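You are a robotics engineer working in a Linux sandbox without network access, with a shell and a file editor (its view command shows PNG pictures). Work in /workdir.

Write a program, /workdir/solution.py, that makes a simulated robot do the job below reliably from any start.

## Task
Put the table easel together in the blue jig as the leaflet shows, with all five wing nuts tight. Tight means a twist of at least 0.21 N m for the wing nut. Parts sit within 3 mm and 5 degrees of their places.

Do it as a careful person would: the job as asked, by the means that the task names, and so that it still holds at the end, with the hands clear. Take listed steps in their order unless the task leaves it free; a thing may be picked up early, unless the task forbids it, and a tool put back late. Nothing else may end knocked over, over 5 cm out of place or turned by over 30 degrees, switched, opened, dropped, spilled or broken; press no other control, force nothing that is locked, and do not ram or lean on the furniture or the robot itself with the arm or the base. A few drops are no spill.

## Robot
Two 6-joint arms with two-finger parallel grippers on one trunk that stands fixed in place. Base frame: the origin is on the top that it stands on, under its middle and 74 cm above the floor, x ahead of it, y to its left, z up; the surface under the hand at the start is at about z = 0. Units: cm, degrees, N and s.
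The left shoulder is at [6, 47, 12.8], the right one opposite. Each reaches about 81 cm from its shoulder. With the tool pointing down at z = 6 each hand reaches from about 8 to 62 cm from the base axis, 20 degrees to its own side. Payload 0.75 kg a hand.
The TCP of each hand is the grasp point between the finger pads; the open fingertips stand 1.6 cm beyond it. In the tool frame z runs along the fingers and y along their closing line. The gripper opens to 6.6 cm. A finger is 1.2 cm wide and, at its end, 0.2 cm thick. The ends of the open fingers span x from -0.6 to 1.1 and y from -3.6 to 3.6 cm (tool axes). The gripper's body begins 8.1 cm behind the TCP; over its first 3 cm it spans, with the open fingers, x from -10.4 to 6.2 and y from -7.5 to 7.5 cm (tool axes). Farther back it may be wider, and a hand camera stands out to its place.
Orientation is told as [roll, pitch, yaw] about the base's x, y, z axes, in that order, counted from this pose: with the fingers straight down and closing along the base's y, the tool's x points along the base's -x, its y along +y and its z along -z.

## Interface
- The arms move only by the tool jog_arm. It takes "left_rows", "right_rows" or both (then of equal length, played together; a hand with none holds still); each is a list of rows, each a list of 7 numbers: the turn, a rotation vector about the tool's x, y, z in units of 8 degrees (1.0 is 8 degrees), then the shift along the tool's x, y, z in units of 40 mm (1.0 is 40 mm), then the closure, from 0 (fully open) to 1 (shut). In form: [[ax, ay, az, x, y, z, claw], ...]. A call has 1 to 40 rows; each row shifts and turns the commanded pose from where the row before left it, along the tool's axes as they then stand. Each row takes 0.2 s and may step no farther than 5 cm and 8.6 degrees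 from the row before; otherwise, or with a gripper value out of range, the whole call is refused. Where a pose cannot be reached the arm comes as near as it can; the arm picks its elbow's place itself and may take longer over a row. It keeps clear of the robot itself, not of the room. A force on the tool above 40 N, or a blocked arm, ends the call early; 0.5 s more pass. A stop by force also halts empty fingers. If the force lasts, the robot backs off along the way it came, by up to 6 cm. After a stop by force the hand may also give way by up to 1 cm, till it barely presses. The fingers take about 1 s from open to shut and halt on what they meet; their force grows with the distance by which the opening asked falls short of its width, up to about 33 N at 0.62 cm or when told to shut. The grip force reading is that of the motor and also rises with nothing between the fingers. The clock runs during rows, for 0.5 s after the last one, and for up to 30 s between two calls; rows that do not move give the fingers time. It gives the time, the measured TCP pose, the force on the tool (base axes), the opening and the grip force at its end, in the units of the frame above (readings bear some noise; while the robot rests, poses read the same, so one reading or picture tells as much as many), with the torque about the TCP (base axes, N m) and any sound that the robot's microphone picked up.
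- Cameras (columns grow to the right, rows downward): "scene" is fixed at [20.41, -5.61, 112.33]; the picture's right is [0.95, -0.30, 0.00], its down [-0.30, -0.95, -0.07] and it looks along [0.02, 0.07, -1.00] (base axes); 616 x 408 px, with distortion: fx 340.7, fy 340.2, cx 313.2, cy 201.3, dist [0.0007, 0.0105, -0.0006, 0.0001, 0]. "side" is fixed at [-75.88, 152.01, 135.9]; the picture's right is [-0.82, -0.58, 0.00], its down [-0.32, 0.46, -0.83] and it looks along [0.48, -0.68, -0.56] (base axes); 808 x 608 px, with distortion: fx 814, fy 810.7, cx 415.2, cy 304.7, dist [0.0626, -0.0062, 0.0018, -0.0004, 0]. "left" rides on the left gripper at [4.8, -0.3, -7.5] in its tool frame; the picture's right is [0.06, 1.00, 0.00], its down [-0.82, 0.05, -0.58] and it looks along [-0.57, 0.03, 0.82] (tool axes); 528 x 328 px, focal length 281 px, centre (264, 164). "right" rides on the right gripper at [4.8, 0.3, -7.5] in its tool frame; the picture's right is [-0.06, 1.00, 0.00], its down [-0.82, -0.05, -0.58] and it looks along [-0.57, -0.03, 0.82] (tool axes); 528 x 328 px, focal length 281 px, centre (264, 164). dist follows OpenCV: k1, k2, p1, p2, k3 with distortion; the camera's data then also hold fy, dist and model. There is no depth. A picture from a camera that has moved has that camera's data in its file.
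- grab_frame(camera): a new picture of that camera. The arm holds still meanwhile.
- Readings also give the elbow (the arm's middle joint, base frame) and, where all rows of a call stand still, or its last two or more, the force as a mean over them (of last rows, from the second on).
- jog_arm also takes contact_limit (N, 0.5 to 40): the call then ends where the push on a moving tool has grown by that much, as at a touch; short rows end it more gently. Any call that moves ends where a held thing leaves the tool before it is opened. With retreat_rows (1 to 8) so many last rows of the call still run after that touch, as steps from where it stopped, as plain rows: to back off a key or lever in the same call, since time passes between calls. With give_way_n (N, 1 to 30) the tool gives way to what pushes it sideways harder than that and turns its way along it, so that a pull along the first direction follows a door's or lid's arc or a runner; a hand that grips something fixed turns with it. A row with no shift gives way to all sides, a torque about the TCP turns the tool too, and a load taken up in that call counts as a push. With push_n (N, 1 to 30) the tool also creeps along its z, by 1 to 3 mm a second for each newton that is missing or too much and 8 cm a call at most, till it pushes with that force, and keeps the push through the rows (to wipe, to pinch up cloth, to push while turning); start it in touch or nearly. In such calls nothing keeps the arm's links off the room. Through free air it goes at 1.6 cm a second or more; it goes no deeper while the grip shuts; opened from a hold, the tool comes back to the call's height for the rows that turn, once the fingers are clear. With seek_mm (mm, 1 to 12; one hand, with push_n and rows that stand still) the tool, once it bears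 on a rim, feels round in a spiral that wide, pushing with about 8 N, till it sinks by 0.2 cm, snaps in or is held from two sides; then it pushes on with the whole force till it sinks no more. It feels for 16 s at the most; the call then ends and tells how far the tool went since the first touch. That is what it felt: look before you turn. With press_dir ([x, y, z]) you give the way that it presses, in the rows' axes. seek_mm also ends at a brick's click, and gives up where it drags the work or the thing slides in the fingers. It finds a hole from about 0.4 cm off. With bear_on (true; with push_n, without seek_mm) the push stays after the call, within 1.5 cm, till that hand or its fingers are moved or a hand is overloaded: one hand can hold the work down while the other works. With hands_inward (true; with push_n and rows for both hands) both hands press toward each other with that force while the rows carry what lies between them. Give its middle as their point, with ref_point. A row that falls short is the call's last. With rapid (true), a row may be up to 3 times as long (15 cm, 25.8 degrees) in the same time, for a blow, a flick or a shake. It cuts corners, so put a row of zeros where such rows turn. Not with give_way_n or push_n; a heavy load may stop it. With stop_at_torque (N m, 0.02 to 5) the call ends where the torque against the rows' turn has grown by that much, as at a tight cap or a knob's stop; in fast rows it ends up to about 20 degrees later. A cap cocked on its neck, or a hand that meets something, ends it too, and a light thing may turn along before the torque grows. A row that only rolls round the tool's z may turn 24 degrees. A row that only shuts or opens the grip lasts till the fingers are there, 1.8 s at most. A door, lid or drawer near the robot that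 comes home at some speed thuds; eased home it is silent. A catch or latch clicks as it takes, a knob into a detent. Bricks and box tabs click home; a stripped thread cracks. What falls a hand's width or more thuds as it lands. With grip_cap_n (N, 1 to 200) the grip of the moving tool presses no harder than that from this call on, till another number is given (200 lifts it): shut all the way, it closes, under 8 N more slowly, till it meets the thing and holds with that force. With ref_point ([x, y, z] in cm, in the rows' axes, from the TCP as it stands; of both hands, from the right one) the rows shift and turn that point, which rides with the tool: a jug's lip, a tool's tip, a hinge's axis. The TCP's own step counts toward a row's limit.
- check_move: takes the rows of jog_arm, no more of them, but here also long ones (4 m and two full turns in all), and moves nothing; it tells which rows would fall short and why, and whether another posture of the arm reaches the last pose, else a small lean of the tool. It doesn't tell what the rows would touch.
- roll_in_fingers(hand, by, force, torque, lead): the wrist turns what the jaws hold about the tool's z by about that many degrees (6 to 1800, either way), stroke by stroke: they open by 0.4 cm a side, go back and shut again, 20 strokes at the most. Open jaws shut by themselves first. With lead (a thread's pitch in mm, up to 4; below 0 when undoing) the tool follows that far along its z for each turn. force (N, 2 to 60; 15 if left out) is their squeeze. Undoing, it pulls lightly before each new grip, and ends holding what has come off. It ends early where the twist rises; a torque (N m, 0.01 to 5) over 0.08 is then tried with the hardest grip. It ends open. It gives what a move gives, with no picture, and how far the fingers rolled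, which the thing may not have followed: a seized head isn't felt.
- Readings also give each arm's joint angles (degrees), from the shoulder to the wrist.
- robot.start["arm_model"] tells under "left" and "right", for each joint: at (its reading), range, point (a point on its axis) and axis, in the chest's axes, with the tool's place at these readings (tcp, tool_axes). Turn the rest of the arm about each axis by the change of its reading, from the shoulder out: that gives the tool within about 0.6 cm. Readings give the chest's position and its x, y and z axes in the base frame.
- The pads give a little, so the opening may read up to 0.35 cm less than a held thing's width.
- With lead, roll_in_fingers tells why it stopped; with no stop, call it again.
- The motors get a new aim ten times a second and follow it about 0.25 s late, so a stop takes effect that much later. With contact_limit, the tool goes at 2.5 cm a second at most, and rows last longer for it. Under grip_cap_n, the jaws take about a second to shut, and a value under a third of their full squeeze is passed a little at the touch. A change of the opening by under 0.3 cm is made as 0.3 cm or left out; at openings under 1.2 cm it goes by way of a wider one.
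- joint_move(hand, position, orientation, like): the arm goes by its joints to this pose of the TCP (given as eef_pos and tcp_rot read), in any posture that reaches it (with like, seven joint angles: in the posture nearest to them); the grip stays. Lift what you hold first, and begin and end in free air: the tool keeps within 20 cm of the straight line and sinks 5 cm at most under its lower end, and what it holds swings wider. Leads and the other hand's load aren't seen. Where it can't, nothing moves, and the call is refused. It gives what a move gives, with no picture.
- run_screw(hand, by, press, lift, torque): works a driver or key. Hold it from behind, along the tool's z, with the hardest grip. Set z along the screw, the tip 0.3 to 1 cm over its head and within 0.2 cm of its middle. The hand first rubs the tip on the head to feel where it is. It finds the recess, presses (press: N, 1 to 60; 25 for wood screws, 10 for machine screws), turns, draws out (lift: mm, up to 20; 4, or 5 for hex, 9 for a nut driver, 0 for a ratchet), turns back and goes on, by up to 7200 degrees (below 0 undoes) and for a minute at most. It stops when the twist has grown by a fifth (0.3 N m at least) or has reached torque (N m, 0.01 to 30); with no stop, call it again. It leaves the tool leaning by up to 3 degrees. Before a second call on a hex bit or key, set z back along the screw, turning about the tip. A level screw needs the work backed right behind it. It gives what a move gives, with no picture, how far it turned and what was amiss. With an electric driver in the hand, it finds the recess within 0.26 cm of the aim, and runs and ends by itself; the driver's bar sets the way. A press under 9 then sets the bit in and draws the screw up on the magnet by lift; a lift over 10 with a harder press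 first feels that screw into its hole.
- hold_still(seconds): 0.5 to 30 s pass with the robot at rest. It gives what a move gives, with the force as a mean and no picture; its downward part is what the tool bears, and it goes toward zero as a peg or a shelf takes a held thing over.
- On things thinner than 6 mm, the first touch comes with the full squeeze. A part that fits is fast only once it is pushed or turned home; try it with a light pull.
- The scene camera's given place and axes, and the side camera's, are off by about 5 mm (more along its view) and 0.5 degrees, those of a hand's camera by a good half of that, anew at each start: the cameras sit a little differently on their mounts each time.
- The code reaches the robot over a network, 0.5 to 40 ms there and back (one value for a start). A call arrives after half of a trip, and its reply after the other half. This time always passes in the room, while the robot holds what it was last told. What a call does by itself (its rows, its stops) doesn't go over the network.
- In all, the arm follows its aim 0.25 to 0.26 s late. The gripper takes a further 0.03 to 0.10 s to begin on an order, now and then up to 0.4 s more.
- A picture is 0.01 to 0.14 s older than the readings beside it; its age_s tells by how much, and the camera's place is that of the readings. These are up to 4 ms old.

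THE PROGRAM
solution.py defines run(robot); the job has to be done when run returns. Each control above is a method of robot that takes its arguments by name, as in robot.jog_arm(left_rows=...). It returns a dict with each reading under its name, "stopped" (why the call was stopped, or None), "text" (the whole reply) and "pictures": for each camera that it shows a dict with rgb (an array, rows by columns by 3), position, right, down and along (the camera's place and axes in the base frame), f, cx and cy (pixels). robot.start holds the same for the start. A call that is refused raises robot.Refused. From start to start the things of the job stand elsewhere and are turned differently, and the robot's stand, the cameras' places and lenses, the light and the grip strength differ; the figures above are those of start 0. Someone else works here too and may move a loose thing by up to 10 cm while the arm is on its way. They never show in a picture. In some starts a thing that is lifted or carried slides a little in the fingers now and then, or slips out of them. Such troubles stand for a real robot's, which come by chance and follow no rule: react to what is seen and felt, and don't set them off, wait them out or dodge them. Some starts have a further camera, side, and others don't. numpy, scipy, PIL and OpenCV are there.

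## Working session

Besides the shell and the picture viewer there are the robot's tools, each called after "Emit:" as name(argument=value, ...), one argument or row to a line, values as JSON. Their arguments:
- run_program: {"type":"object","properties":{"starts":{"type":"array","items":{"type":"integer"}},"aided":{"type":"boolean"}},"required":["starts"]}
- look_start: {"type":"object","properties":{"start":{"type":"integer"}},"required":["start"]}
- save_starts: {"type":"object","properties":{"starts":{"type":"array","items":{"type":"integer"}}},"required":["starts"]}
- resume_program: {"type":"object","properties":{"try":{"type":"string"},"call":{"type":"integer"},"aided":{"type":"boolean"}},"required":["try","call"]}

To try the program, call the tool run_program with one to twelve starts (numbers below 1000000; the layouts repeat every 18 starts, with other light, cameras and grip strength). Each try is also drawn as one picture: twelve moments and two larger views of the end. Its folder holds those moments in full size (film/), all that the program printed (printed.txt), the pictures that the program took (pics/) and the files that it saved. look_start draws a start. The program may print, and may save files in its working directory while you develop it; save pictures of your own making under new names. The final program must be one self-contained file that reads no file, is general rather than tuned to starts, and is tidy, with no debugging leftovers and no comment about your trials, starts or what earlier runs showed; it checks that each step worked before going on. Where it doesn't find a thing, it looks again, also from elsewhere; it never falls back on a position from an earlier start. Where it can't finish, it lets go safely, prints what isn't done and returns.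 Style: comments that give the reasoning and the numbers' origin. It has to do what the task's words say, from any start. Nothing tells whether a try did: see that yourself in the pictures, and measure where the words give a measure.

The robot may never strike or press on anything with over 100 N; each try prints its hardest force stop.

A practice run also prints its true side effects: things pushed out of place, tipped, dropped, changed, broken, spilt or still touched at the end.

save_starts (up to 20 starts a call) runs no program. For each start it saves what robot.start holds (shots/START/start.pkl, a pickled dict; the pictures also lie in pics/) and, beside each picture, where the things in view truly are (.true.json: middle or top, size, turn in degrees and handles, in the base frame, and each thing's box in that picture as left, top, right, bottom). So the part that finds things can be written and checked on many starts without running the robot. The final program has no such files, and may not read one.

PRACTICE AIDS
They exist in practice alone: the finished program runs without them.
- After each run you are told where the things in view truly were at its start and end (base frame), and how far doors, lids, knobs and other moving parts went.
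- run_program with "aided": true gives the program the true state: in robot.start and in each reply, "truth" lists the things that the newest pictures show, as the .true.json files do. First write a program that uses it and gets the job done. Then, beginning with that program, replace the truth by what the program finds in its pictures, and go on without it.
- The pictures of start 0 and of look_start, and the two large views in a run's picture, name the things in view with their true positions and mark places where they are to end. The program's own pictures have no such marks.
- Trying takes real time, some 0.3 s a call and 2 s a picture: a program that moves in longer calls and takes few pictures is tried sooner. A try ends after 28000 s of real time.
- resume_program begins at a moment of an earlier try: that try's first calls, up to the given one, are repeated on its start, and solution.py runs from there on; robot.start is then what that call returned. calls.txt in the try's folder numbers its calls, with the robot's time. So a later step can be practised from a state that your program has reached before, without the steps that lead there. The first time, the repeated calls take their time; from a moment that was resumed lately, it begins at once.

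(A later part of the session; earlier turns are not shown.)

```bash
cd /workdir; cat src/60_handle.py
```

```text
# ------------------------------------------------------------------ ways to hold things

WIDTH = {"ledge": 2.0, "head rail": 2.2, "leg": 2.0, "mast": 2.2, "prop": 1.8, "washer": 2 * WASHER_RADIUS, "nut": 2 * NUT_BODY}
CARRY = 8.8      # a carried part's underside stays this high: above the tallest stud with its nut
AROUND = np.arange(12) * 30 * DEG

# Pairs of points between which a small part can be pinched, with their costs. A nut goes best by its body or its wing
# tips, else by one wing, or from a wing's top to the body's foot; a finger between both wings would get wedged there.
NUT_PINCHES = [(0, (0, -NUT_BODY, 0.4), (0, NUT_BODY, 0.4)), (0, (-WING_TIP[0], 0, WING_TIP[1]), (WING_TIP[0], 0, WING_TIP[1]))]
NUT_PINCHES += [(cost, np.multiply(a, (s, 1, 1)), np.multiply(b, (s, 1, 1))) for s in (1, -1) for cost, a, b in (
    (2, (1.15, -0.12, 1.3), (1.15, 0.12, 1.3)), (2, (1.48, 0, 1.75), (-NUT_BODY, 0, 0)), (4, (1.2, 0, 1.75), (0.3, 0, 0)))]
WASHER_PINCHES = [(0, point, point * (-1, -1, 1)) for point in np.array(disc(0, 0.1, WASHER_RADIUS, 8)[:4])]


@dataclass(eq=False)
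class Hold:
    """One way to hold a part. G is the tool's pose in the part's frame; the lower the cost, the safer the hold."""
    G: np.ndarray
    width: float
    cost: float
    firm: bool = True            # whether the pads square the part up, so that its pose in the hand is known
    arm: Arm = None
    opening: float = OPEN        # of the fingers on their way down
    goal: np.ndarray = None      # the part's pose at the end of the move
    measured: bool = False       # whether a picture has shown the part in the fingers

    def plus(self, cost, **changes):
        return replace(self, cost=self.cost + cost, **changes)


def cheapest(holds):
    return min(holds, key=lambda hold: hold.cost, default=None)


def pinch(point, yaw, lean):
    """The tool pose with the pads over a point and their lowest corners at its height, the camera looking toward yaw.

    A negative lean (degrees, about the closing line) lowers the camera's side of the hand."""
    R = hanging(yaw) @ turn(Y * lean * DEG)
    T = pose(point - R @ (TIP_X - 0.48 * np.clip(lean / 40, -1, 1), 0, TIP), R)
    return raised(T, point[2] - app(T, FINGERTIP)[:, 2].min())


def holds_across(kind, places, yaws, leans):
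    """Holds across a rail or slat; the first place and an upright hand are best."""
    height = 1.9 if kind == "ledge" else 0.25      # clear of the jig's guides, or of what a slat lies on
    return [Hold(pinch(np.array([x, 0, height]), yaw, lean), WIDTH[kind], 0.1 * abs(x - places[0]) + (lean / 40) ** 2)
            for x in places for yaw in yaws for lean in leans]


def seating_holds(kind):
    """The holds in which a part can be put into its seat while the camera sees both."""
    if kind in ("ledge", "head rail"):
        # The first place puts a peg almost under the camera, where it shows the rail's place lengthwise best.
        places = np.array([1.5, 0, -1.5] if kind == "ledge" else [-2.5, -1, 1])
        return [hold for yaw, s in ((0, 1), (np.pi, -1)) for hold in holds_across(kind, s * places, (yaw,), (0, -10, 10, -20, 20, -30))]
    if kind in LONG_PARTS:
        places = (-10, -12, -8, -14) if kind == "prop" else (LEG_HOLE if kind == "leg" else MAST_HOLE) + np.array([2.5, 1.5, 4])
        return holds_across(kind, places, (0,), (0, -10, 10, -20))
    if kind == "washer":
        # On its stand the fingers can go down past it on both sides; elsewhere they go down to the ground.
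        return [Hold(pinch(Z * height, yaw, lean), WIDTH[kind], cost + (lean / 20) ** 2) for lean in (0, -8, 8, -15, 15)
                for height, yaws, cost in ((-0.3, (0, np.pi), 0), (0, AROUND, 1.5)) for yaw in yaws]
    # A nut is held by its body, with the wrist's axis through its wings, so that rolling the wrist turns it.
    holds = []
    for yaw in (0, np.pi):
        for lean in (0, -4, 4, -7, 7, -10, 10, -13, 13):
            T = pinch(np.zeros(3), yaw, lean)
            holds.append(Hold(moved(T, -app(T, (0.1, 0, TIP - 1)) * (1, 1, 0)), WIDTH[kind], (lean / 8) ** 2 + 3 * (abs(lean) > 10)))
    return holds


def shifting_holds(part, ground):
    """Any holds that will do for laying a part somewhere else as it is."""
    if part.kind in LONG_PARTS and tilt(part.T) < 45:
        return holds_across(part.kind, part.shape.middle[0] + np.array([0, -3, 3, -6, 6, -9]), (0, np.pi), (0, -15, 15, -30))
    if part.kind in LONG_PARTS:
        # A rail on its side is taken by its top and bottom faces, beside its middle peg.
        body = part.shape.solids[0]
        flat = pose(body.middle, turn(X * -90 * DEG * np.sign(part.T[2, 1])))
        return [Hold(flat @ pinch(np.array([x, 0, z]), yaw, lean), 2 * body.middle[2], 0.1 * abs(x) + z + 1 + (lean / 40) ** 2)
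                for x in (-2.2, 2.2, -4, 4) for z in (-0.7, -0.3, 0.1, 0.4) for yaw in (0, np.pi) for lean in (0, -15, 15)]
    holds, rises = [], (0, 0.3, 0.6, BOARD)      # beside a board, one finger may have to stay above it
    for cost, *ends in NUT_PINCHES if part.kind == "nut" else WASHER_PINCHES:
        a, b = app(part.T, ends)
        width = norm((b - a)[:2])
        # The pads are 1 cm wide, so they may be turned until each end lies 0.3 cm off their middle.
        for half, skew, rise, lean in product((-1, 1), (0, -1, 1), rises, (0, -15, 15, 22, -30, 30)):
            if abs(b[2] - a[2]) < 0.45 * width and (rise == 0 or ground + rise < min(a[2], b[2]) + 0.1):
                yaw = heading(b - a) + half * np.pi / 2 + skew * min(0.6 / width, 25 * DEG)
                T = pinch(np.r_[(a + b)[:2] / 2, ground + rise], yaw, lean)
                holds.append(Hold(inv(part.T) @ T, width, cost + abs(skew) + 2 * rise + (lean / 30) ** 2, False))
    # The last resort, close to an arm's foot or a wall, is to catch any end of it; that at least turns it.
    for yaw, off in product(np.arange(36) * 10 * DEG, (0, 0.4, 0.8, 1.2)):
        along, line = turn(Z * yaw)[:, :2].T
        spread = (part.corners - part.middle) @ line
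        for rise, lean in product(rises[::3], (12, 22, 32, -20, -40)):
            point = part.middle + line * (spread.max() + spread.min()) / 2 + along * off * np.sign(lean)
            wedged = abs(line @ part.T[:3, 2]) > 0.8 and abs((point - part.middle) @ part.T[:3, 0]) < 0.7
            if not wedged and ground + rise < part.corners[:, 2].max() - 0.25:
                T = pinch(np.r_[point[:2], ground + rise], yaw, lean)
                holds.append(Hold(inv(part.T) @ T, np.ptp(spread), 7 + 3 * off + 2 * rise, False))
    return holds


def righting_holds(part, ground, leans=(0, 15, 25, 30, 35, -15, -30, -40, -46, -52)):
    """Holds along the x axis of a part that lies on its side, about which the hand can then swing it upright.

    The gripper's body lets the hand lean by 35 degrees to one side and by 55 to the other."""
    if part.kind != "nut":
        foot = Z * (part.shape.solids[0].corners[:, 2].max() + 0.22)
        return [Hold(pinch(foot, yaw, lean), 0.5, (lean / 60) ** 2, False)
                for yaw in (np.pi / 2, -np.pi / 2) for lean in (30, 40, 45, -40, -48, -55)]
    point, yaw = np.r_[app(part.T, Z * WING_TIP[1])[:2], ground], heading(np.cross(part.T[:3, 0], Z))
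    return [Hold(inv(part.T) @ pinch(point, yaw + swing, lean), 2 * WING_TIP[0], (lean / 40) ** 2, False)
            for swing in (0, np.pi) for lean in leans]


# ------------------------------------------------------------------ moving things

class Hands(Bench):
    def __init__(self, robot):
        super().__init__(robot)
        self.part = self.hold = None      # what is being worked on, and how it is held
        self.taken_at = None              # the tool's pose when it last closed on a part
        self.mishaps = []                 # such poses that did not work out

    # -------------------------------------------------------------- planning

    def with_arms(self, holds):
        return [replace(hold, arm=arm) for hold in holds for arm in self.arms]

    def strain(self, hold, places, lift=3):
        """How awkward the hold is with the part at each of a stack of places, and up to lift above them."""
        poses = places @ hold.G
        strain = hold.arm.strain(poses, hold.width + 1.2)
        k = np.flatnonzero(strain < np.inf)
        strain[k[hold.arm.strain(raised(poses[k], lift), hold.width + 1.2, 2) == np.inf]] = np.inf
        return strain

    def takes(self, part, holds):
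        """The best of the holds for taking the part where it lies, each with an opening that its neighbours allow."""
        found, relief = [], Relief(self.world(part))
        for hold in sorted(holds, key=lambda hold: hold.cost):
            T = part.T @ hold.G
            if found and hold.cost > found[0].cost + 3:
                break
            if norm(T[:2, 3] - SHOULDER[hold.arm.side][:2]) > 75 or relief.headroom(app(T, both_fingers(LOWER_BLADE, hold.width))) < -0.12:
                continue
            for play, margin, cost in ((1.8, 0.4, 0), (1.2, 0.4, 0.3), (1.2, 0.2, 0.8), (0.8, 0.2, 1.3), (0.8, 0, 2.5)):
                if relief.headroom(app(T, both_fingers(LOWER_BLADE, hold.width + play)), margin) > -0.12:
                    cost += self.strain(hold, part.T[None])[0]
                    cost += sum(norm(gap(T, other) * (1, 1, 1, 8, 8, 8)) < 1.5 for other in self.mishaps)
                    found += [hold.plus(cost, opening=hold.width + play)] * int(cost < np.inf)
                    break
        return sorted(found, key=lambda hold: hold.cost)[:12]

    def delivers(self, holds, goals, costs, lift=3):
        """Those of the holds that can bring the part to one of the goals, each with its best goal."""
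        totals = [costs + self.strain(hold, goals, lift) for hold in holds]
        return [hold.plus(total.min(), goal=goals[total.argmin()]) for hold, total in zip(holds, totals) if total.min() < np.inf]

    def berths(self, part, relief):
        """Level poses (cost, pose) of a long part's middle where it is borne on both sides and has nothing in its way."""
        low, high = part.shape.corners.min(0) - part.shape.middle, part.shape.corners.max(0) - part.shape.middle
        own = np.array(box(np.arange(low[0] - 1.5, high[0] + 1.5, 0.4), np.linspace(low[1] - 1.5, high[1] + 1.5, 9), (0,)))
        spread = np.minimum(0.25 * (high - low), 3)[:2]
        places = [(0, 0), (-19, 0), (-21, 0)] + [(x, s * y) for x in (0, 6, -6) for y in (25, 30, 35, 40) for s in (1, -1)]
        for x, y in places:
            for yaw in (90, -90) if y == 0 else (0, 90, 180, -90):
                T = self.jig.T @ level(x, y, 0, yaw * DEG)
                heights = relief.under(app(T, own))
                bearing = own[heights > heights.max() - 0.15, :2]
                if (bearing.min(0) < -spread).all() and (bearing.max(0) > spread).all() and self.room.on_table(app(T, own)).all():
                    yield norm(T[:3, 3] - part.middle) / 40, raised(T, heights.max())

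    def clearings(self, part, relief, arms):
        """Level poses (cost, pose) for a small part on flat ground in reach of all the arms.

        The best have room for it to tumble and for a leaning hand, and lie at an easy reach."""
        points = Plan((8, -50), (55, 50), 2).at(0).reshape(-1, 3)
        points[:, 2] = relief.under(points)
        reach = np.max([norm(points[:, :2] - SHOULDER[arm.side][:2]) for arm in arms], 0)
        drops, bumps = ([abs(relief.under(points, s * r) - points[:, 2]) > 0.1 for r in radii]
                        for s, radii in ((-1, (1.8, 3)), (1, (2.4, 4, 6))))
        walled = 1 - self.room.open_at(points[:, None] + np.array(disc(0, 6, 13))).mean(1)
        way = norm(points - part.middle)
        cost = drops[1] + 1.0 * bumps[1] + 0.5 * bumps[2] + 4 * walled + ((reach - 34) / 20) ** 2 + way / 40
        cost[drops[0] | bumps[0] | (relief.under(points, 4) > points[:, 2] + 2.6) | ~self.room.on_table(points + 3 * X) | (way < 3)] = np.inf
        return [(cost[k], level(*points[k], yaw)) for k in np.argsort(cost)[:50] for yaw in AROUND if cost[k] < np.inf]

    def best_shift(self, part, holds, stances, onward=()):
        """The cheapest hold, with its goal, for laying a part down elsewhere in one of the stances (cost, turn).

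        If there are onward holds, the part must then lie so that one of those can take it."""
        relief, found = Relief(self.world(part)), []
        stances = [(cost, pose(-R @ part.shape.middle * (1, 1, 0) - Z * (part.shape.corners @ R.T)[:, 2].min(), R))
                   for cost, R in stances]
        for arm in self.arms:
            own = self.takes(part, [replace(hold, arm=arm) for hold in holds])
            spots = own and list(self.berths(part, relief) if part.kind in LONG_PARTS else
                                 self.clearings(part, relief, [arm, min(onward, key=lambda hold: (hold.cost, hold.arm is not arm)).arm] if onward else [arm]))
            if spots:
                costs, goals = map(np.array, zip(*((a + b, spot @ stance) for a, spot in spots for b, stance in stances)))
                if onward:
                    costs += np.min([hold.cost + self.strain(hold, goals) for hold in onward], 0)
                found += self.delivers(own, goals, costs)
        return cheapest(found)

    def plan_shift(self, part, onward):
        """How to bring a part nearer to being taken to its seat: stand it up, hand it over or lay it in the open."""
        ground = min(part.corners[:, 2].min(), Relief(self.world(part)).under(part.middle, 0.4))
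        if tilt(part.T) < 25:
            holds = shifting_holds(part, ground) + (seating_holds(part.kind) if part.kind == "nut" else [])
            return self.best_shift(part, holds, [(0, np.eye(3))], onward) or self.best_shift(part, holds, [(0, np.eye(3))])
        # Let go at up to 50 degrees, a nut rights itself; the ledge at up to 28.
        rests = (0, 15, 25, 32, 39) if part.kind == "nut" else (0, 10, 18)
        stances = [((rest / 25) ** 2, turn(X * rest * DEG * np.sign(part.T[2, 1]))) for rest in rests]
        hold = self.best_shift(part, righting_holds(part, ground), stances) if abs(part.T[2, 0]) < 0.25 else None
        if hold and hold.cost < 4:
            return hold
        # Laid in the open first, it is easier to stand up.
        holds = shifting_holds(part, ground)
        as_it_is = [(0, turn(Z * -heading(part.T[:3, 0])) @ part.T[:3, :3] if part.kind == "nut" else
                     turn(X * 90 * DEG * np.sign(part.T[2, 1])))]
        easy = self.with_arms([replace(hold, cost=0) for hold in righting_holds(part, ground, (30, -46))])
        rough = self.best_shift(part, holds, as_it_is, easy) or self.best_shift(part, holds, as_it_is)
        return hold if hold and not (rough and rough.cost + 3 < hold.cost) else rough

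    # -------------------------------------------------------------- doing

    def pick(self, part, hold):
        arm, small = self.use(hold.arm), part.kind not in LONG_PARTS
        self.taken_at = part.T @ hold.G
        arm.gape = hold.opening
        arm.travel(raised(self.taken_at, 4.5), CARRY + 3)
        if not self.refit(arm.see(), part):
            self.forget(part)
            raise Trouble(f"the {part.kind} is no longer where it was")
        T = part.T @ hold.G
        # Small parts lie so low that the fingers go down until they touch the ground.
        grounded = small and Relief(self.world(part)).headroom(app(T, both_fingers(FINGERTIP, hold.opening))) < 0.15
        short = arm.sink(raised(T, -0.35 * grounded), 0.5 + 0.2 * grounded, 0.12 if small else 0.2) - 0.35 * grounded
        if short > 0.55:
            raise Trouble(f"the fingers met something {short:.1f} cm too high beside the {part.kind}")
        arm.grip(0, arm.pressed)
        note("gripped", part, short=short, opening=arm.opening, miss=arm.miss(T), pressed=arm.pressed, F=arm.force[2])
        # The pads give by up to 0.35 cm.
        if not (hold.width - 0.45 < arm.opening < hold.width + 0.2 if hold.firm else arm.opening > 0.06):
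            raise Trouble(f"the fingers did not close on the {part.kind}")
        # The pads turn the part square to themselves and take it to the middle; the rest stays as it was.
        slip = gap(inv(T) @ raised(arm.T, -short * grounded), np.eye(4))
        hold.G = hold.G @ moved(np.eye(4), slip * (1, 0, 1, 0, 1, 0))
        self.forget(part)
        self.hold, self.taken_at = hold, arm.T
        arm.withdraw(3)

    def carry(self, goal):
        """Bring the held part to goal, low over everything else."""
        arm, there = self.hold.arm, goal @ self.hold.G
        load = app(inv(self.hold.G), self.part.shape.corners)
        height = CARRY + max(T[2, 3] - app(T, load)[:, 2].min() for T in (arm.T, there))
        arm.travel(there, height, load, 2.5)

    def let_go(self, lift=3):
        hold, self.hold = self.hold, None
        self.part.T = hold.arm.T @ inv(hold.G)
        hold.arm.grip(max(hold.arm.opening + 1.3, hold.opening * (not hold.firm)))
        hold.arm.withdraw(lift)

    def lay(self, goal):
        """Put the held part down at goal. One that is to right itself is let go just short of the ground."""
        arm, part = self.hold.arm, self.part
        self.carry(raised(goal, 2))
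        beyond = 0.2 if self.hold.firm else -0.05
        short = arm.sink(raised(goal, -beyond) @ self.hold.G, 0.2, 0.3)
        note("laid", part, short=short - beyond, pressed=arm.pressed, opening=arm.opening, F=arm.force[2])
        self.let_go()
        part.T = raised(part.T, beyond - short)
        if tilt(goal) < 45 and abs(goal[2, 0]) < 0.01:
            part.T = level(*part.T[:2, 3], part.corners[:, 2].min(), heading(part.T[:3, 0]))
        self.loose.append(part)

    def fetch(self, kind, goals):
        """Take a part of this kind in a hold that can bring it to one of the goals, after shifting it if need be."""
        onward = self.delivers(self.with_arms(seating_holds(kind)), np.array(goals), 0, 2.5 if kind == "nut" else 4)
        if not onward:
            raise Trouble(f"no hand reaches the {kind}'s seat")
        self.part = self.locate(kind, [T[:3, 3] for T in self.mishaps])
        for _ in range(6):
            part = self.part
            direct = cheapest(self.takes(part, onward)) if tilt(part.T) < 25 else None
            shift = None if direct and direct.cost < max(4, cheapest(onward).cost + 2.5) else self.plan_shift(part, onward)
            hold = direct if direct and not (shift and shift.cost < direct.cost) else shift
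            if not hold:
                self.taken_at = part.T
                raise Trouble(f"no hand can take the {kind} as it lies")
            note("plan" if hold is direct else "shift", part, arm=hold.arm.side, cost=hold.cost, at=hold.G[:3, 3], lean=180 - tilt(part.T @ hold.G), then=180 - tilt(hold.goal @ hold.G), rest=tilt(hold.goal), to=app(hold.goal, part.shape.middle), w=hold.width, open=hold.opening)
            self.pick(part, hold)
            if hold is direct:
                return
            self.lay(hold.goal)
            self.last_seen[kind] = part.T[:3, 3]
            self.part = self.examine(part) if kind == "nut" else self.locate_washer() if kind == "washer" else part
            if not self.part:
                raise Trouble("the nut has rolled away")
        raise Trouble(f"the {kind} does not come to lie as it should")

    def feel_hold(self, view):
        """Measure how the part sits between the fingers. The pads fix it across; it may have slid or tipped along them."""
        hold, part = self.hold, self.part
        spin = 5 if part.kind == "nut" else 0.7
        tips = 2 if part.kind in LONG_PARTS else 4
        scores = []
        for wide in (1, 3):
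            part.T = view.tool @ inv(hold.G)
            radii = (12, 8, 6, 4, 3, 2) if part.kind in LONG_PARTS else (8, 6, 4, 3, 2, 2)
            fit = Fit([(view, part)], self.world(), (0.3 * wide, 0.05, 0.15 * wide, 0.7, tips * wide, spin),
                      (24, 18) * (wide > 1) + radii, view.tool[:3, :3])
            note("held", part, view, fit, marks=fit.marks, G=gap(inv(view.tool) @ part.T, inv(hold.G)))
            scores.append(fit.score)
            if fit.score > 0.4 + 0.025 * wide:
                hold.G, hold.measured = inv(part.T) @ view.tool, True
                return
        # Over a ground of its own colour a part shows too few edges to be measured; the last measure then stands.
        part.T = view.tool @ inv(hold.G)
        if max(scores) < 0.3 and not hold.measured:
            raise Trouble(f"the {part.kind} does not sit in the fingers as it should")

    def sighted(self, T, view):
        """Where a view shows a pose T that is given in the jig's frame."""
        step = self.sight_jig(view, [self.part])
        if step is None:
            raise Trouble("the jig is no longer where it was")
        return step @ self.jig.T @ T

    def aimed(self, seat):
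        """The tool pose that puts the held part in its seat (a pose in the jig's frame), by a new picture of both."""
        view = self.hold.arm.see()
        self.feel_hold(view)
        return self.sighted(seat, view) @ self.hold.G

    def set_down(self, seat, depth):
        """Lower the held part into its seat; depth is how far it sinks once it meets its studs or guides."""
        arm, kind = self.hold.arm, self.part.kind
        rail, nut = kind in ("ledge", "head rail"), kind == "nut"
        self.carry(raised(self.jig.T @ seat, depth + 2.6))
        # The pictures are least sure along the pads, so later tries feel to either side by what the bevels take in.
        for k, side in enumerate((0, 1, -1, 2, -2, 0)):
            arm.sink(raised(self.aimed(seat), depth + 1), 0, 0.3)
            T = self.aimed(seat)
            T = moved(T, unit(T[:3, 0] * (1, 1, 0)) * side * (0.22 if rail else 0 if nut else 0.09))
            if not arm.reaches(T, arm.opening, 1):
                break
            short = arm.sink(raised(T, -0.2), depth + 0.2, 0.09 if kind in LONG_PARTS else 0.07, 7 if rail else 4) - 0.2
            note("lowered", self.part, short=short, miss=arm.miss(T), force=arm.force, pressed=arm.pressed)
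            # A nut sinks too little for its height to tell, so a picture must show it on the stud's axis.
            aside = norm(arm.miss(self.aimed(seat))[:2]) if nut else 0
            if nut: note("aside", aside=aside, tr=tr("wing nut", self.part.middle))
            # A rail with one end on a guide is only 0.35 cm too high in its middle.
            if short < (0.22 + 0.03 * k if rail else max(0.45, depth - 1)) and aside < 0.15:
                return
            arm.withdraw(depth + 3.2 - short)
        raise Trouble(f"the {kind} does not go into its seat")

    def put_back(self):
        """Lay what is still in the fingers back where it was taken or, failing that, on what is under it."""
        for back in (True, False):
            if not self.hold:
                return
            arm, part = self.hold.arm, self.part
            part.T = arm.T @ inv(self.hold.G)
            try:
                arm.grip(0)
                if arm.opening < 0.06:
                    return
                arm.withdraw(2)
                self.lay(self.taken_at @ inv(self.hold.G) if back else raised(part.T, -self.room.relief.headroom(part.corners)))
            except Trouble as trouble:
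                print(f"Trouble with putting the {part.kind} back: {trouble}.")

    def recover(self):
        """After a mishap: put back what is still held, free the hands, and look at the place afresh."""
        if self.taken_at is not None:
            self.mishaps.append(self.taken_at)
        self.put_back()
        place = (self.part or self.jig).middle
        if self.part:
            self.last_seen[self.part.kind] = place
        self.free_hands()
        self.review(*self.round_view(place))

    def free_hands(self):
        self.part = self.hold = self.taken_at = None
        for arm in self.busy:
            arm.grip(min(OPEN, max(arm.gape, arm.opening + 1.2)))
            arm.withdraw(3)
```

```bash
cd /workdir; cat src/30_sight.py src/35_find.py
```

```text
# ------------------------------------------------------------------ measuring in pictures

def tones(rgb):
    """Log brightness and two log colour ratios: their steps at an edge change little with light or colour cast."""
    r, g, b = np.moveaxis(np.log(np.asarray(rgb, np.float32) + 12), -1, 0)
    return np.stack([(r + g + b) * 0.117, (r - b) * 0.7, (g - (r + b) / 2) * 1.4], -1)


def ramp(value, low, high):
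    return np.clip((value - low) / (high - low), 0, 1)


TONES = tones(COLOURS)


class View:
    """A hand-camera picture, with the camera's pose T and the mask of what the fingers leave open."""

    def __init__(self, picture, opening):
        self.rgb, self.opening = picture["rgb"], opening
        self.f, self.centre = picture["f"], np.array([picture["cx"], picture["cy"]]) - 0.5
        self.size = np.array(self.rgb.shape[1::-1])
        self.smooth = cv2.GaussianBlur(self.rgb.astype(np.float32), (0, 0), 0.7)
        self.tones = tones(self.smooth)
        u, _, v = np.linalg.svd(np.stack([picture["right"], picture["down"], picture["along"]], 1))
        self.T = self.read = pose(picture["position"], u @ v)
        self.open = np.ones(self.rgb.shape[:2], bool)
        self.cast = 0.0

    def place(self, tool, mount, margin=4):
        self.tool, self.T = tool, tool @ mount
        fingers = self.cover(Thing("fingers", tool, finger_shape(self.opening)))
        self.open = cv2.dilate(fingers, np.ones((2 * margin + 1,) * 2)) == 0

    def warmth(self):
        """How surely each pixel shows wood or brass: redder than the camera's grey (cast), or a glint."""
        return np.maximum(ramp(self.tones[..., 1] - self.cast, 0.05, 0.11), ramp(self.tones[..., 0], 1.86, 1.92))

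    def pixel(self, points):
        own = app(inv(self.T), points)
        return own[..., :2] / np.maximum(own[..., 2:], 0.1) * self.f + self.centre

    def point(self, pixel, z):
        """Where a pixel's ray meets height z."""
        ray = self.T[:3, :3] @ np.r_[(pixel - self.centre) / self.f, 1]
        return self.T[:3, 3] + ray * (z - self.T[2, 3]) / ray[2]

    def shows(self, pixels):
        u, v = np.moveaxis(np.clip(pixels, 0, self.size - 1).astype(int), -1, 0)
        return ((pixels > 3) & (pixels < self.size - 4)).all(-1) & self.open[v, u]

    def cover(self, thing, materials=None):
        """The thing's silhouette as a mask."""
        mask = np.zeros(self.open.shape, np.uint8)
        for solid in thing.shape.solids:
            if materials is None or solid.material in materials:
                outline = np.clip(self.pixel(app(thing.T, solid.corners)), -3000, 3000) * 8
                cv2.fillConvexPoly(mask, cv2.convexHull(outline.astype(np.int32)), 1, shift=3)
        return mask

    def look_up(self, layer, pixels):
        pixels = pixels.astype(np.float32)
        return cv2.remap(layer, pixels[..., 0], pixels[..., 1], cv2.INTER_LINEAR, borderMode=cv2.BORDER_REPLICATE)


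class Outline:
    """The edge points of a thing that a view should show, and the step of tone expected across each."""

    def __init__(self, view, thing, world, every=1):
        self.view, self.thing = view, thing
        shape, eye = thing.shape, view.T[:3, 3]
        edges = shape.edges
        toward = app(inv(thing.T), eye) - edges[:, :3]
        first, second = (toward * edges[:, 6:9]).sum(1) > 0, (toward * edges[:, 9:12]).sum(1) > 0
        rim = first != second
        chosen = np.flatnonzero(np.where(edges[:, 12] > 0, rim, first | second))[::every]
        chosen = chosen[view.shows(view.pixel(app(thing.T, edges[chosen, :3])))]

        # Cast a ray through each point: it tells what hides the point, or else what lies behind it.
        points = app(thing.T, edges[chosen, :3])
        rays = unit(points - eye)
        nearest, behind = np.full(len(chosen), np.inf), np.full(len(chosen), TABLE)
        for other in [thing] + [t for t in world if t is not thing]:
            own_eye, own_rays = app(inv(other.T), eye), rays @ other.T[:3, :3]
            to = other.shape.middle - own_eye
            if not (to @ to - (own_rays @ to) ** 2 < other.shape.radius ** 2).any():
                continue
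            for k, solid in enumerate(other.shape.solids):
                to = solid.middle - own_eye
                near = to @ to - (own_rays @ to) ** 2 < solid.radius ** 2
                near = np.flatnonzero(near & (shape.owner[chosen] != k) if other is thing else near)
                if len(near):
                    depth = solid.depth_along(own_eye, own_rays[near])
                    behind[near[depth < nearest[near]]] = solid.material
                    nearest[near] = np.minimum(depth, nearest[near])

        edges, own, hole = edges[chosen], shape.material[chosen], shape.material[chosen] == HOLE
        outward = np.where(hole[:, None], np.cross(edges[:, 3:6], Z), edges[:, 6:9] + edges[:, 9:12])
        at = view.pixel(points)
        along = view.pixel(app(thing.T, edges[:, :3] + 0.01 * edges[:, 3:6])) - at
        across = unit(along[:, ::-1] * (1, -1))
        out = view.pixel(app(thing.T, edges[:, :3] + 0.01 * outward)) - at
        across *= np.where((out * across).sum(1) < 0, -1, 1)[:, None]
        keep = (nearest > norm(points - eye) - 0.12) & (norm(along) > 0.02)
        step = np.where((rim[chosen] | hole)[:, None], TONES[behind] - TONES[own], 0)
        self.index, self.points, self.across = chosen[keep], edges[keep, :3], across[keep]
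        self.step, self.plain = unit(step[keep]), norm(step[keep]) < 1e-3
        # Metal may glint or look dull, so it may be brighter or darker than its ground.
        self.mirror = ((own == STEEL) & (behind != WOOD))[keep]
        self.mark = abs(edges[keep, 3]) < 0.95      # ends, holes and studs tell long parts apart

    def measure(self, radius):
        """Search across each edge. Gives the misses in pixels, their weights, and their change per cm of shift."""
        view, across = self.view, self.across
        points = app(self.thing.T, self.points)
        offsets = np.arange(-radius - 1.5, radius + 1.51, 0.5)
        line = view.pixel(points)[:, None] + across[:, None] * offsets[:, None]
        profile = sum(view.look_up(view.smooth, line + k * across[:, None, ::-1] * (1, -1)) for k in (-1, 0, 1)) / 3
        rise, slope = (values[:, 2:] - values[:, :-2] for values in (profile, tones(profile)))
        # Between two faces of one material either may be the brighter.
        strength = np.where(self.plain[:, None], abs(slope[..., 0]), (slope * self.step[:, None]).sum(2))
        strength[self.mirror] = norm(slope[self.mirror])
        before, middle, after, offsets = strength[:, :-2], strength[:, 1:-1], strength[:, 2:], offsets[2:-2]
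        peaks = np.where((middle > before) & (middle >= after), middle * np.exp(-(offsets / radius) ** 2), 0)
        each, best = np.arange(len(points)), peaks.argmax(1)
        # Grain alone gives steps of about 0.008; clear edges give 0.04 and more.
        weight = ramp(middle[each, best], 0.008, 0.038) * (peaks[each, best] > 0) * np.where(self.plain, 0.5 * (radius <= 4), 1)
        # Logarithms draw a blurred edge toward its dark side, so its place is taken from the plain values.
        steep = (rise * rise[each, best + 1][:, None]).sum(2)
        best = np.where(abs(offsets - offsets[best, None]) < 1.1, steep[:, 1:-1], -np.inf).argmax(1)
        a, b, c = (steep[each, best + k] for k in range(3))
        miss = offsets[best] + np.clip((c - a) / np.maximum(2 * b - a - c, 1e-9), -1, 1) / 4
        own = app(inv(view.T), points)
        gradient = np.c_[across, -(across * own[:, :2]).sum(1) / own[:, 2]] / own[:, 2:] * view.f
        return miss, weight, gradient @ view.T[:3, :3].T, points


class Fit:
    """Moves things as one rigid group until their edges lie on those in the pictures.

    pairs lists (view, thing); doubt gives the prior's deviations, three in cm
    and three in degrees, about the first thing's middle and along the given
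    axes; radii are the search widths in pixels, round by round. Afterwards
    score is the share of the outline that was found in place, marks the same for
    its telling parts, count the number of its points, and information the
    inverse covariance of the group's pose."""

    def __init__(self, pairs, world, doubt, radii=(6, 4, 3, 2, 2), axes=np.eye(3), every=1):
        things = list({id(thing): thing for _, thing in pairs}.values())
        frame = np.kron(np.eye(2), axes)
        prior = frame @ np.diag(1 / (np.array(doubt) * [1, 1, 1, DEG, DEG, DEG]) ** 2) @ frame.T
        gone, first = np.zeros(6), 0
        self.score, self.marks, self.count, self.information = 0.0, 0.0, 0, prior
        for k, radius in enumerate(radii):
            if k % 2 == 0:
                self.outlines = [Outline(view, thing, world, every) for view, thing in pairs]
                self.outlines = [outline for outline in self.outlines if len(outline.points)]
            if not self.outlines:
                return
            miss, weight, gradient, points = map(np.concatenate, zip(*(o.measure(radius) for o in self.outlines)))
            clear = ~np.concatenate([o.plain for o in self.outlines])
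            first = first or clear.sum()
            pivot = things[0].middle
            J = np.hstack([gradient, np.cross(points - pivot, gradient)])
            step = np.zeros(6)
            for _ in range(5):
                # Neighbouring points share their errors, so each counts for a third.
                robust = weight / (1 + ((miss - J @ step) * 4 / radius) ** 2) / 3
                self.information = prior + (J.T * robust) @ J
                step = np.linalg.solve(self.information, (J.T * robust) @ miss - prior @ gone)
            gone += step
            for thing in things:
                thing.T = moved(thing.T, step, pivot)
        marks = clear & np.concatenate([o.mark for o in self.outlines])
        found = (weight > 0.25) & (abs(miss - J @ step) < 1)
        # A thing must not gain by sinking into another and hiding what does not fit.
        self.count = max(1, clear.sum(), 0.75 * first)
        self.score, self.marks = found[clear].sum() / self.count, found[marks].sum() / max(1, marks.sum())


# ------------------------------------------------------------------ finding things

class Plan:
    """A top view of part of the table: a grid whose rows go along x and whose columns go along y."""

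    def __init__(self, low, high, cell, room=None):
        self.low, self.high, self.cell = low, high, cell
        self.grid = np.stack(np.meshgrid(*(np.arange(a, b, cell, float) for a, b in zip(low, high)), indexing="ij"), -1)
        self.table = room.on_table(self.at(0)) if room else True

    def covers(self, point):
        return bool((point[:2] > self.low).all() and (point[:2] < self.high).all())

    def at(self, z):
        return np.dstack([self.grid, np.broadcast_to(z, self.grid.shape[:2])])

    def gather(self, view, layer, z):
        """A picture's layer laid out at height z (a number or a map); NaN where the picture does not show it."""
        pixels = view.pixel(self.at(z))
        values = view.look_up(layer, pixels)
        values[~(view.shows(pixels) & self.table)] = np.nan
        return values

    def blend(self, views, layers, z):
        """The mean of the views' layers at height z; NaN where none shows it."""
        maps = np.array([self.gather(view, layer, z) for view, layer in zip(views, layers)])
        count = np.isfinite(maps).sum(0)
        return np.where(count > 0, np.nansum(maps, 0) / np.maximum(count, 1), np.nan)

    def oblongs(self, evidence, length, width, rim, yaws, count):
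        """The best places (score, x, y, yaw) for an oblong that has evidence (0 to 1) inside and none in its rim."""
        signed = np.nan_to_num(2 * evidence - 1).astype(np.float32)
        reach = int((np.hypot(length, width) / 2 + 1.5 * rim) / self.cell)
        dx, dy = np.mgrid[-reach:reach + 1, -reach:reach + 1] * self.cell
        scores = []
        for yaw in yaws:
            along, across = abs(dx * np.cos(yaw) + dy * np.sin(yaw)), abs(dy * np.cos(yaw) - dx * np.sin(yaw))
            out = np.maximum(along - length / 2, across - width / 2)
            inner, outer = (out < 0) & (out > -rim), (out > 0) & (out < rim)
            kernel = (inner / inner.sum() - outer / outer.sum()) / 2
            scores.append(cv2.filter2D(signed, -1, kernel.astype(np.float32), borderType=cv2.BORDER_CONSTANT))
        best, which = np.max(scores, 0), np.argmax(scores, 0)
        places = []
        for _ in range(count):
            cell = np.unravel_index(best.argmax(), best.shape)
            yaw = yaws[which[cell]]
            places.append((best[cell], *self.grid[cell], yaw))
            along, across = np.moveaxis(abs((self.grid - self.grid[cell]) @ turn(Z * yaw)[:2, :2]), -1, 0)
            best[(along < length / 2) & (across < width * 0.75)] = -1
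        return places


def find_jig(view):
    """The jig, as the blue plate with the wooden riser, in a view that may still be some degrees off."""
    plan = Plan((0, -35), (62, 28), 0.4)
    blue = plan.gather(view, ramp(-view.tones[..., 1], -0.03, 0.08), PLATE)
    (_, x, y, yaw), = plan.oblongs(blue, 30, 27, 2.5, np.arange(-44, 45, 2) * DEG, 1)
    return Thing("jig", level(x, y, 0, yaw))


def unexplained(view, world):
    """The view's warmth, blanked (NaN) where known wood or brass accounts for it."""
    known = np.max([view.cover(thing, (WOOD, BRASS)) for thing in world], 0)
    return np.where(cv2.dilate(known, np.ones((5, 5))) > 0, np.nan, view.warmth()).astype(np.float32)


def find_board(kind, plan, views, world):
    """A grey board, as an oblong that is less green than the table; None if there is none."""
    greys = [ramp(np.percentile(view.tones[view.open, 2], 85) - view.tones[..., 2], 0.05, 0.1) for view in views]
    size = np.ptp(SHAPES[kind].corners, axis=0)
    evidence = np.where(Relief(world).under(plan.grid) > 0, np.nan, plan.blend(views, greys, BOARD))
    (share, x, y, yaw), = plan.oblongs(evidence, *size[:2], 2, np.arange(-44, 45, 2) * DEG, 1)
    board = Thing(kind, level(x, y, 0, yaw))
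    fit = Fit([(view, board) for view in views], world, (1, 1, 0.05, 0.1, 0.1, 3), (12, 8, 6, 4, 3, 2))
    note("board", board, None, fit, share=share, p=board.middle, yaw=heading(board.T[:3, 0]) / DEG)
    return board if fit.score > 0.2 else None


# The stretch along x over which a long part shows wood or brass.
WARM_SPAN = {"ledge": (-11, 11), "head rail": (-8, 8), "leg": (-23, 2.1), "mast": (-19.4, 6.4), "prop": (-22.2, 1)}


def ground_along(place, length, relief):
    """Points along an oblong's axis, counted from its middle, and the heights of what lies under them."""
    along = np.linspace(-1, 1, 21) * length / 2
    return along, relief.under(app(place, np.outer(along, X)), 0.6)


def find_oblongs(kinds, plan, views, world):
    """Warm oblongs as long as parts of these kinds, best first: (share of the evidence, level pose of the middle)."""
    layers, relief = [unexplained(view, world) for view in views], Relief(world)
    places = []
    # Parts lie on the table or a board; one that has been dropped may lie across the jig.
    for z in (2, 4.5, 7):
        evidence = plan.blend(views, layers, z)
        for length, tall in {(round(np.ptp(WARM_SPAN[kind])), kind == "ledge") for kind in kinds}:
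            for share, x, y, yaw in plan.oblongs(evidence, length, 2.3, 1, np.arange(0, 180, 2) * DEG, 3):
                place = level(x, y, z, yaw)
                if z < ground_along(place, length, relief)[1].max() + 2.6 + tall:
                    places.append((share, place))
    return sorted(places, key=lambda place: -place[0])


def long_guesses(kind, place, relief):
    """The ways in which a long part may lie on an oblong: either way round, or a rail on its side; level or aslant."""
    low, high = WARM_SPAN[kind]
    along, ground = ground_along(place, high - low, relief)
    # It comes to rest at the slope that lets its middle sink lowest; two slopes are tried where they differ little.
    slopes = np.arange(-20, 21) * DEG
    middles = (ground - np.outer(slopes, along)).max(1)
    resting = slopes[middles < middles.min() + 0.1]
    for slope in {resting[abs(resting).argmin()], resting[abs(resting).argmax()]}:
        base = raised(place, (ground - slope * along).max() - place[2, 3]) @ pose(R=turn(Y * -slope))
        for swing, roll in ((0, 0), (0, 90), (180, 90)) if low == -high else ((0, 0), (180, 0)):
            R = turn(Z * swing * DEG) @ turn(X * roll * DEG)
            body = SHAPES[kind].solids[0]
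            middle = R @ ((low + high) / 2, 0, body.middle[2])
            yield Thing(kind, base @ pose((-middle[0], -middle[1], -(body.corners @ R.T)[:, 2].min()), R))


def rate_long(part, views, world, slack=1):
    """Fit a rail or slat, and rate from 0 to 1 how well both its sides and its telling marks were found.

    What it rests on fixes its height and tilt better than pictures do; slack widens the doubt about these."""
    fit = Fit([(view, part) for view in views], world, (1, 0.7, 0.06 * slack, 0.5 * slack, 0.25 * slack, 3),
              (16, 12, 8, 6, 4, 3, 2, 2), turn(Z * heading(part.T[:3, 0])))
    return (fit.score + min(fit.marks, 1.5 * fit.score)) / 2


def find_lumps(plan, views, world):
    """Small warm patches that no known thing explains, plainest first: wing nuts, for all one can tell from afar."""
    floor = Relief(world).under(plan.grid)
    evidence = plan.blend(views, [unexplained(view, world) for view in views], floor + 0.5)
    smooth = cv2.GaussianBlur(np.nan_to_num(evidence).astype(np.float32), (0, 0), 0.7 / plan.cell)
    surround = cv2.GaussianBlur(smooth, (0, 0), 2 / plan.cell)
    # A nut by itself stands out by 0.45 to 0.6, and warms its surroundings by less than 0.27.
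    peak = np.where(surround < 0.27, smooth - surround, 0)
    lumps = []
    while peak.max() > 0.22:
        cell = np.unravel_index(peak.argmax(), peak.shape)
        lumps.append(Thing("lump", level(*plan.grid[cell], floor[cell])))
        peak[norm(plan.grid - plan.grid[cell]) < 2.3] = 0
    return lumps


def nut_turns(tilts, spins, step):
    """Turns of a wing nut: its axis at these tilts, toward every step round; and these spins about that axis."""
    return np.array([turn(Z * yaw) @ turn(X * tilt * DEG) @ turn(Z * spin * DEG) for tilt in tilts for spin in spins
                     for yaw in np.linspace(0, 2 * np.pi, 1 + round(360 / step * np.sin(tilt * DEG)), endpoint=False)])


# On level ground a nut stands upright, or lies on its wings and rim with its axis at 115 degrees.
RESTING_TURNS = np.vstack([nut_turns([0], range(0, 180, 10), 10), nut_turns([115], [0], 10)])
ALL_TURNS = nut_turns(range(15, 181, 15), range(0, 180, 15), 15)


class Window:
    """A view's warmth round a point, resampled square to the line of sight: +1 for warm, -1 for not, 0 for unknown."""
    CELL, HALF, PLAY = 0.08, 24, 18

    def __init__(self, view, point, world):
        ray = unit(point - view.T[:3, 3])
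        across = unit(np.cross(view.T[:3, 1], ray))
        self.axes = np.array([across, np.cross(ray, across)])
        span = np.arange(-self.HALF - self.PLAY, self.HALF + self.PLAY + 1) * self.CELL
        pixels = view.pixel(point + np.dstack(np.meshgrid(span, span)) @ self.axes)
        self.signed = np.nan_to_num(2 * view.look_up(unexplained(view, world), pixels) - 1) * view.shows(pixels)

    def match(self, shape, R):
        """The area (cm2) by which the shape's silhouette is more warm than not at its best shift, and that shift."""
        mask = np.zeros((2 * self.HALF + 1,) * 2, np.float32)
        for solid in shape.solids:
            outline = ((solid.corners - shape.middle) @ (self.axes @ R).T / self.CELL + self.HALF) * 8
            cv2.fillConvexPoly(mask, cv2.convexHull(outline.astype(np.int32)), 1, shift=3)
        _, best, _, at = cv2.minMaxLoc(cv2.matchTemplate(self.signed, mask, cv2.TM_CCORR))
        return best * self.CELL ** 2, (np.array(at) - self.PLAY) * self.CELL


def same_turn(A, B):
    """Whether two turns of a nut differ by under 25 degrees, its two wings being alike."""
    M = A.T @ B
    return abs(M[0, 0] + M[1, 1]) + M[2, 2] > 1 + 2 * np.cos(25 * DEG)


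def find_nut(point, views, world):
    """The wing nut near a point, or None: the turns whose silhouettes match best in close views, refined on the edges."""
    shape = SHAPES["nut"]
    windows = [Window(view, point, world) for view in views]
    axes = np.vstack([window.axes for window in windows])
    rated = []
    for turns, slack in ((RESTING_TURNS, 0.5), (ALL_TURNS, 10)):
        tried = []
        for R in sorted(turns, key=lambda R: -sum(window.match(shape, R)[0] for window in windows))[:50]:
            if len(tried) == 3 or any(same_turn(R, other) for other in tried):
                continue
            tried.append(R)
            shifts = np.concatenate([window.match(shape, R)[1] for window in windows])
            shift = np.linalg.solve(axes.T @ axes + 0.003 * np.eye(3), axes.T @ shifts)
            nut = Thing("nut", pose(point + shift - R @ shape.middle, R))
            # The views disagree by a millimetre or two; each is moved to agree with the rest.
            agreeing = [copy(view) for view in views]
            for view, window, rest in zip(agreeing, windows, (axes @ shift - shifts).reshape(-1, 2)):
                view.T = moved(view.T, rest @ window.axes)
            fit = Fit([(view, nut) for view in agreeing], world, (0.2, 0.2, 0.2, slack, slack, 10), (6, 4, 3, 3, 2, 2))
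            area = np.mean([window.match(shape, nut.T[:3, :3])[0] for window in windows])
            # It must rest on something that does not merely overhang it; edges beneath it are known to about 4 mm.
            relief = Relief([thing for thing in world if thing.corners[:, 2].min() < nut.middle[2]])
            lift = np.clip(0, -relief.headroom(nut.corners, -0.4), -relief.headroom(nut.corners, 0.4))
            nut.T = raised(nut.T, lift)
            # A silhouette covers 2 to 4 cm2. Of two poses that fit alike, the resting one is the likelier.
            rated.append((fit.score + area / 2 + 0.08 * (slack < 1), fit.score, norm(axes @ shift - shifts), nut))
    rating, score, disagreement, nut = max(rated, key=lambda entry: entry[0])
    note("nut?", nut, views[0], rating=rating, score=score, rest=disagreement, p=nut.middle, tilt=tilt(nut.T), roll=np.arcsin(nut.T[2, 0]) / DEG, tr=tr("wing nut", nut.middle))
    return nut if rating > 1 and score > 0.3 and disagreement < 0.6 else None


def find_rings(view, point, reach, count):
    """The pixels where the view best shows a washer's two rims, within reach of a point at the same height."""
    plan = Plan(point[:2] - reach - 1, point[:2] + reach + 1, 0.08)
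    top = plan.gather(view, view.tones, point[2])
    slope_x, slope_y = np.nan_to_num(np.gradient(top, axis=(0, 1)))
    rims = np.zeros((2,) + top.shape[:2])
    for angle in np.arange(12) * 15 * DEG:
        c, s = np.cos(angle), np.sin(angle)
        # A rim has steps across it and none along it; a strong step counts no more than a clear one.
        across, along = (np.minimum(norm(slope), 0.012) for slope in (c * slope_x + s * slope_y, c * slope_y - s * slope_x))
        for rim, radius in zip(rims, (WASHER_RADIUS, 0.3)):
            for sign in (1, -1):
                rim += np.roll(across - along, np.round(np.array([c, s]) * sign * radius / plan.cell).astype(int), (0, 1))
    score = cv2.GaussianBlur(rims[0] + np.minimum(*rims), (0, 0), 0.7)
    pixels = []
    for _ in range(count):
        cell = np.unravel_index(score.argmax(), score.shape)
        pixels.append(view.pixel(np.r_[plan.grid[cell], point[2]]))
        score[norm(plan.grid - plan.grid[cell]) < 1.5] = -1
    return pixels


def find_washer(view, point, reach, world):
    """The washer within reach of a point, lying on whatever is under it: (how well it fits, the thing)."""
    relief, rated = Relief(world), []
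    for pixel in find_rings(view, point + Z * WASHER, reach, 4):
        place = point
        for _ in range(3):
            place = view.point(pixel, relief.under(place, 0.6) + WASHER) - Z * WASHER
        washer = Thing("washer", pose(place))
        fit = Fit([(view, washer)], world, (0.15, 0.15, 0.05, 1, 1, 0.1), (5, 4, 3, 2, 2))
        rated.append((fit.score * (fit.count > 20), washer))
    return max(rated, key=lambda entry: entry[0])
```

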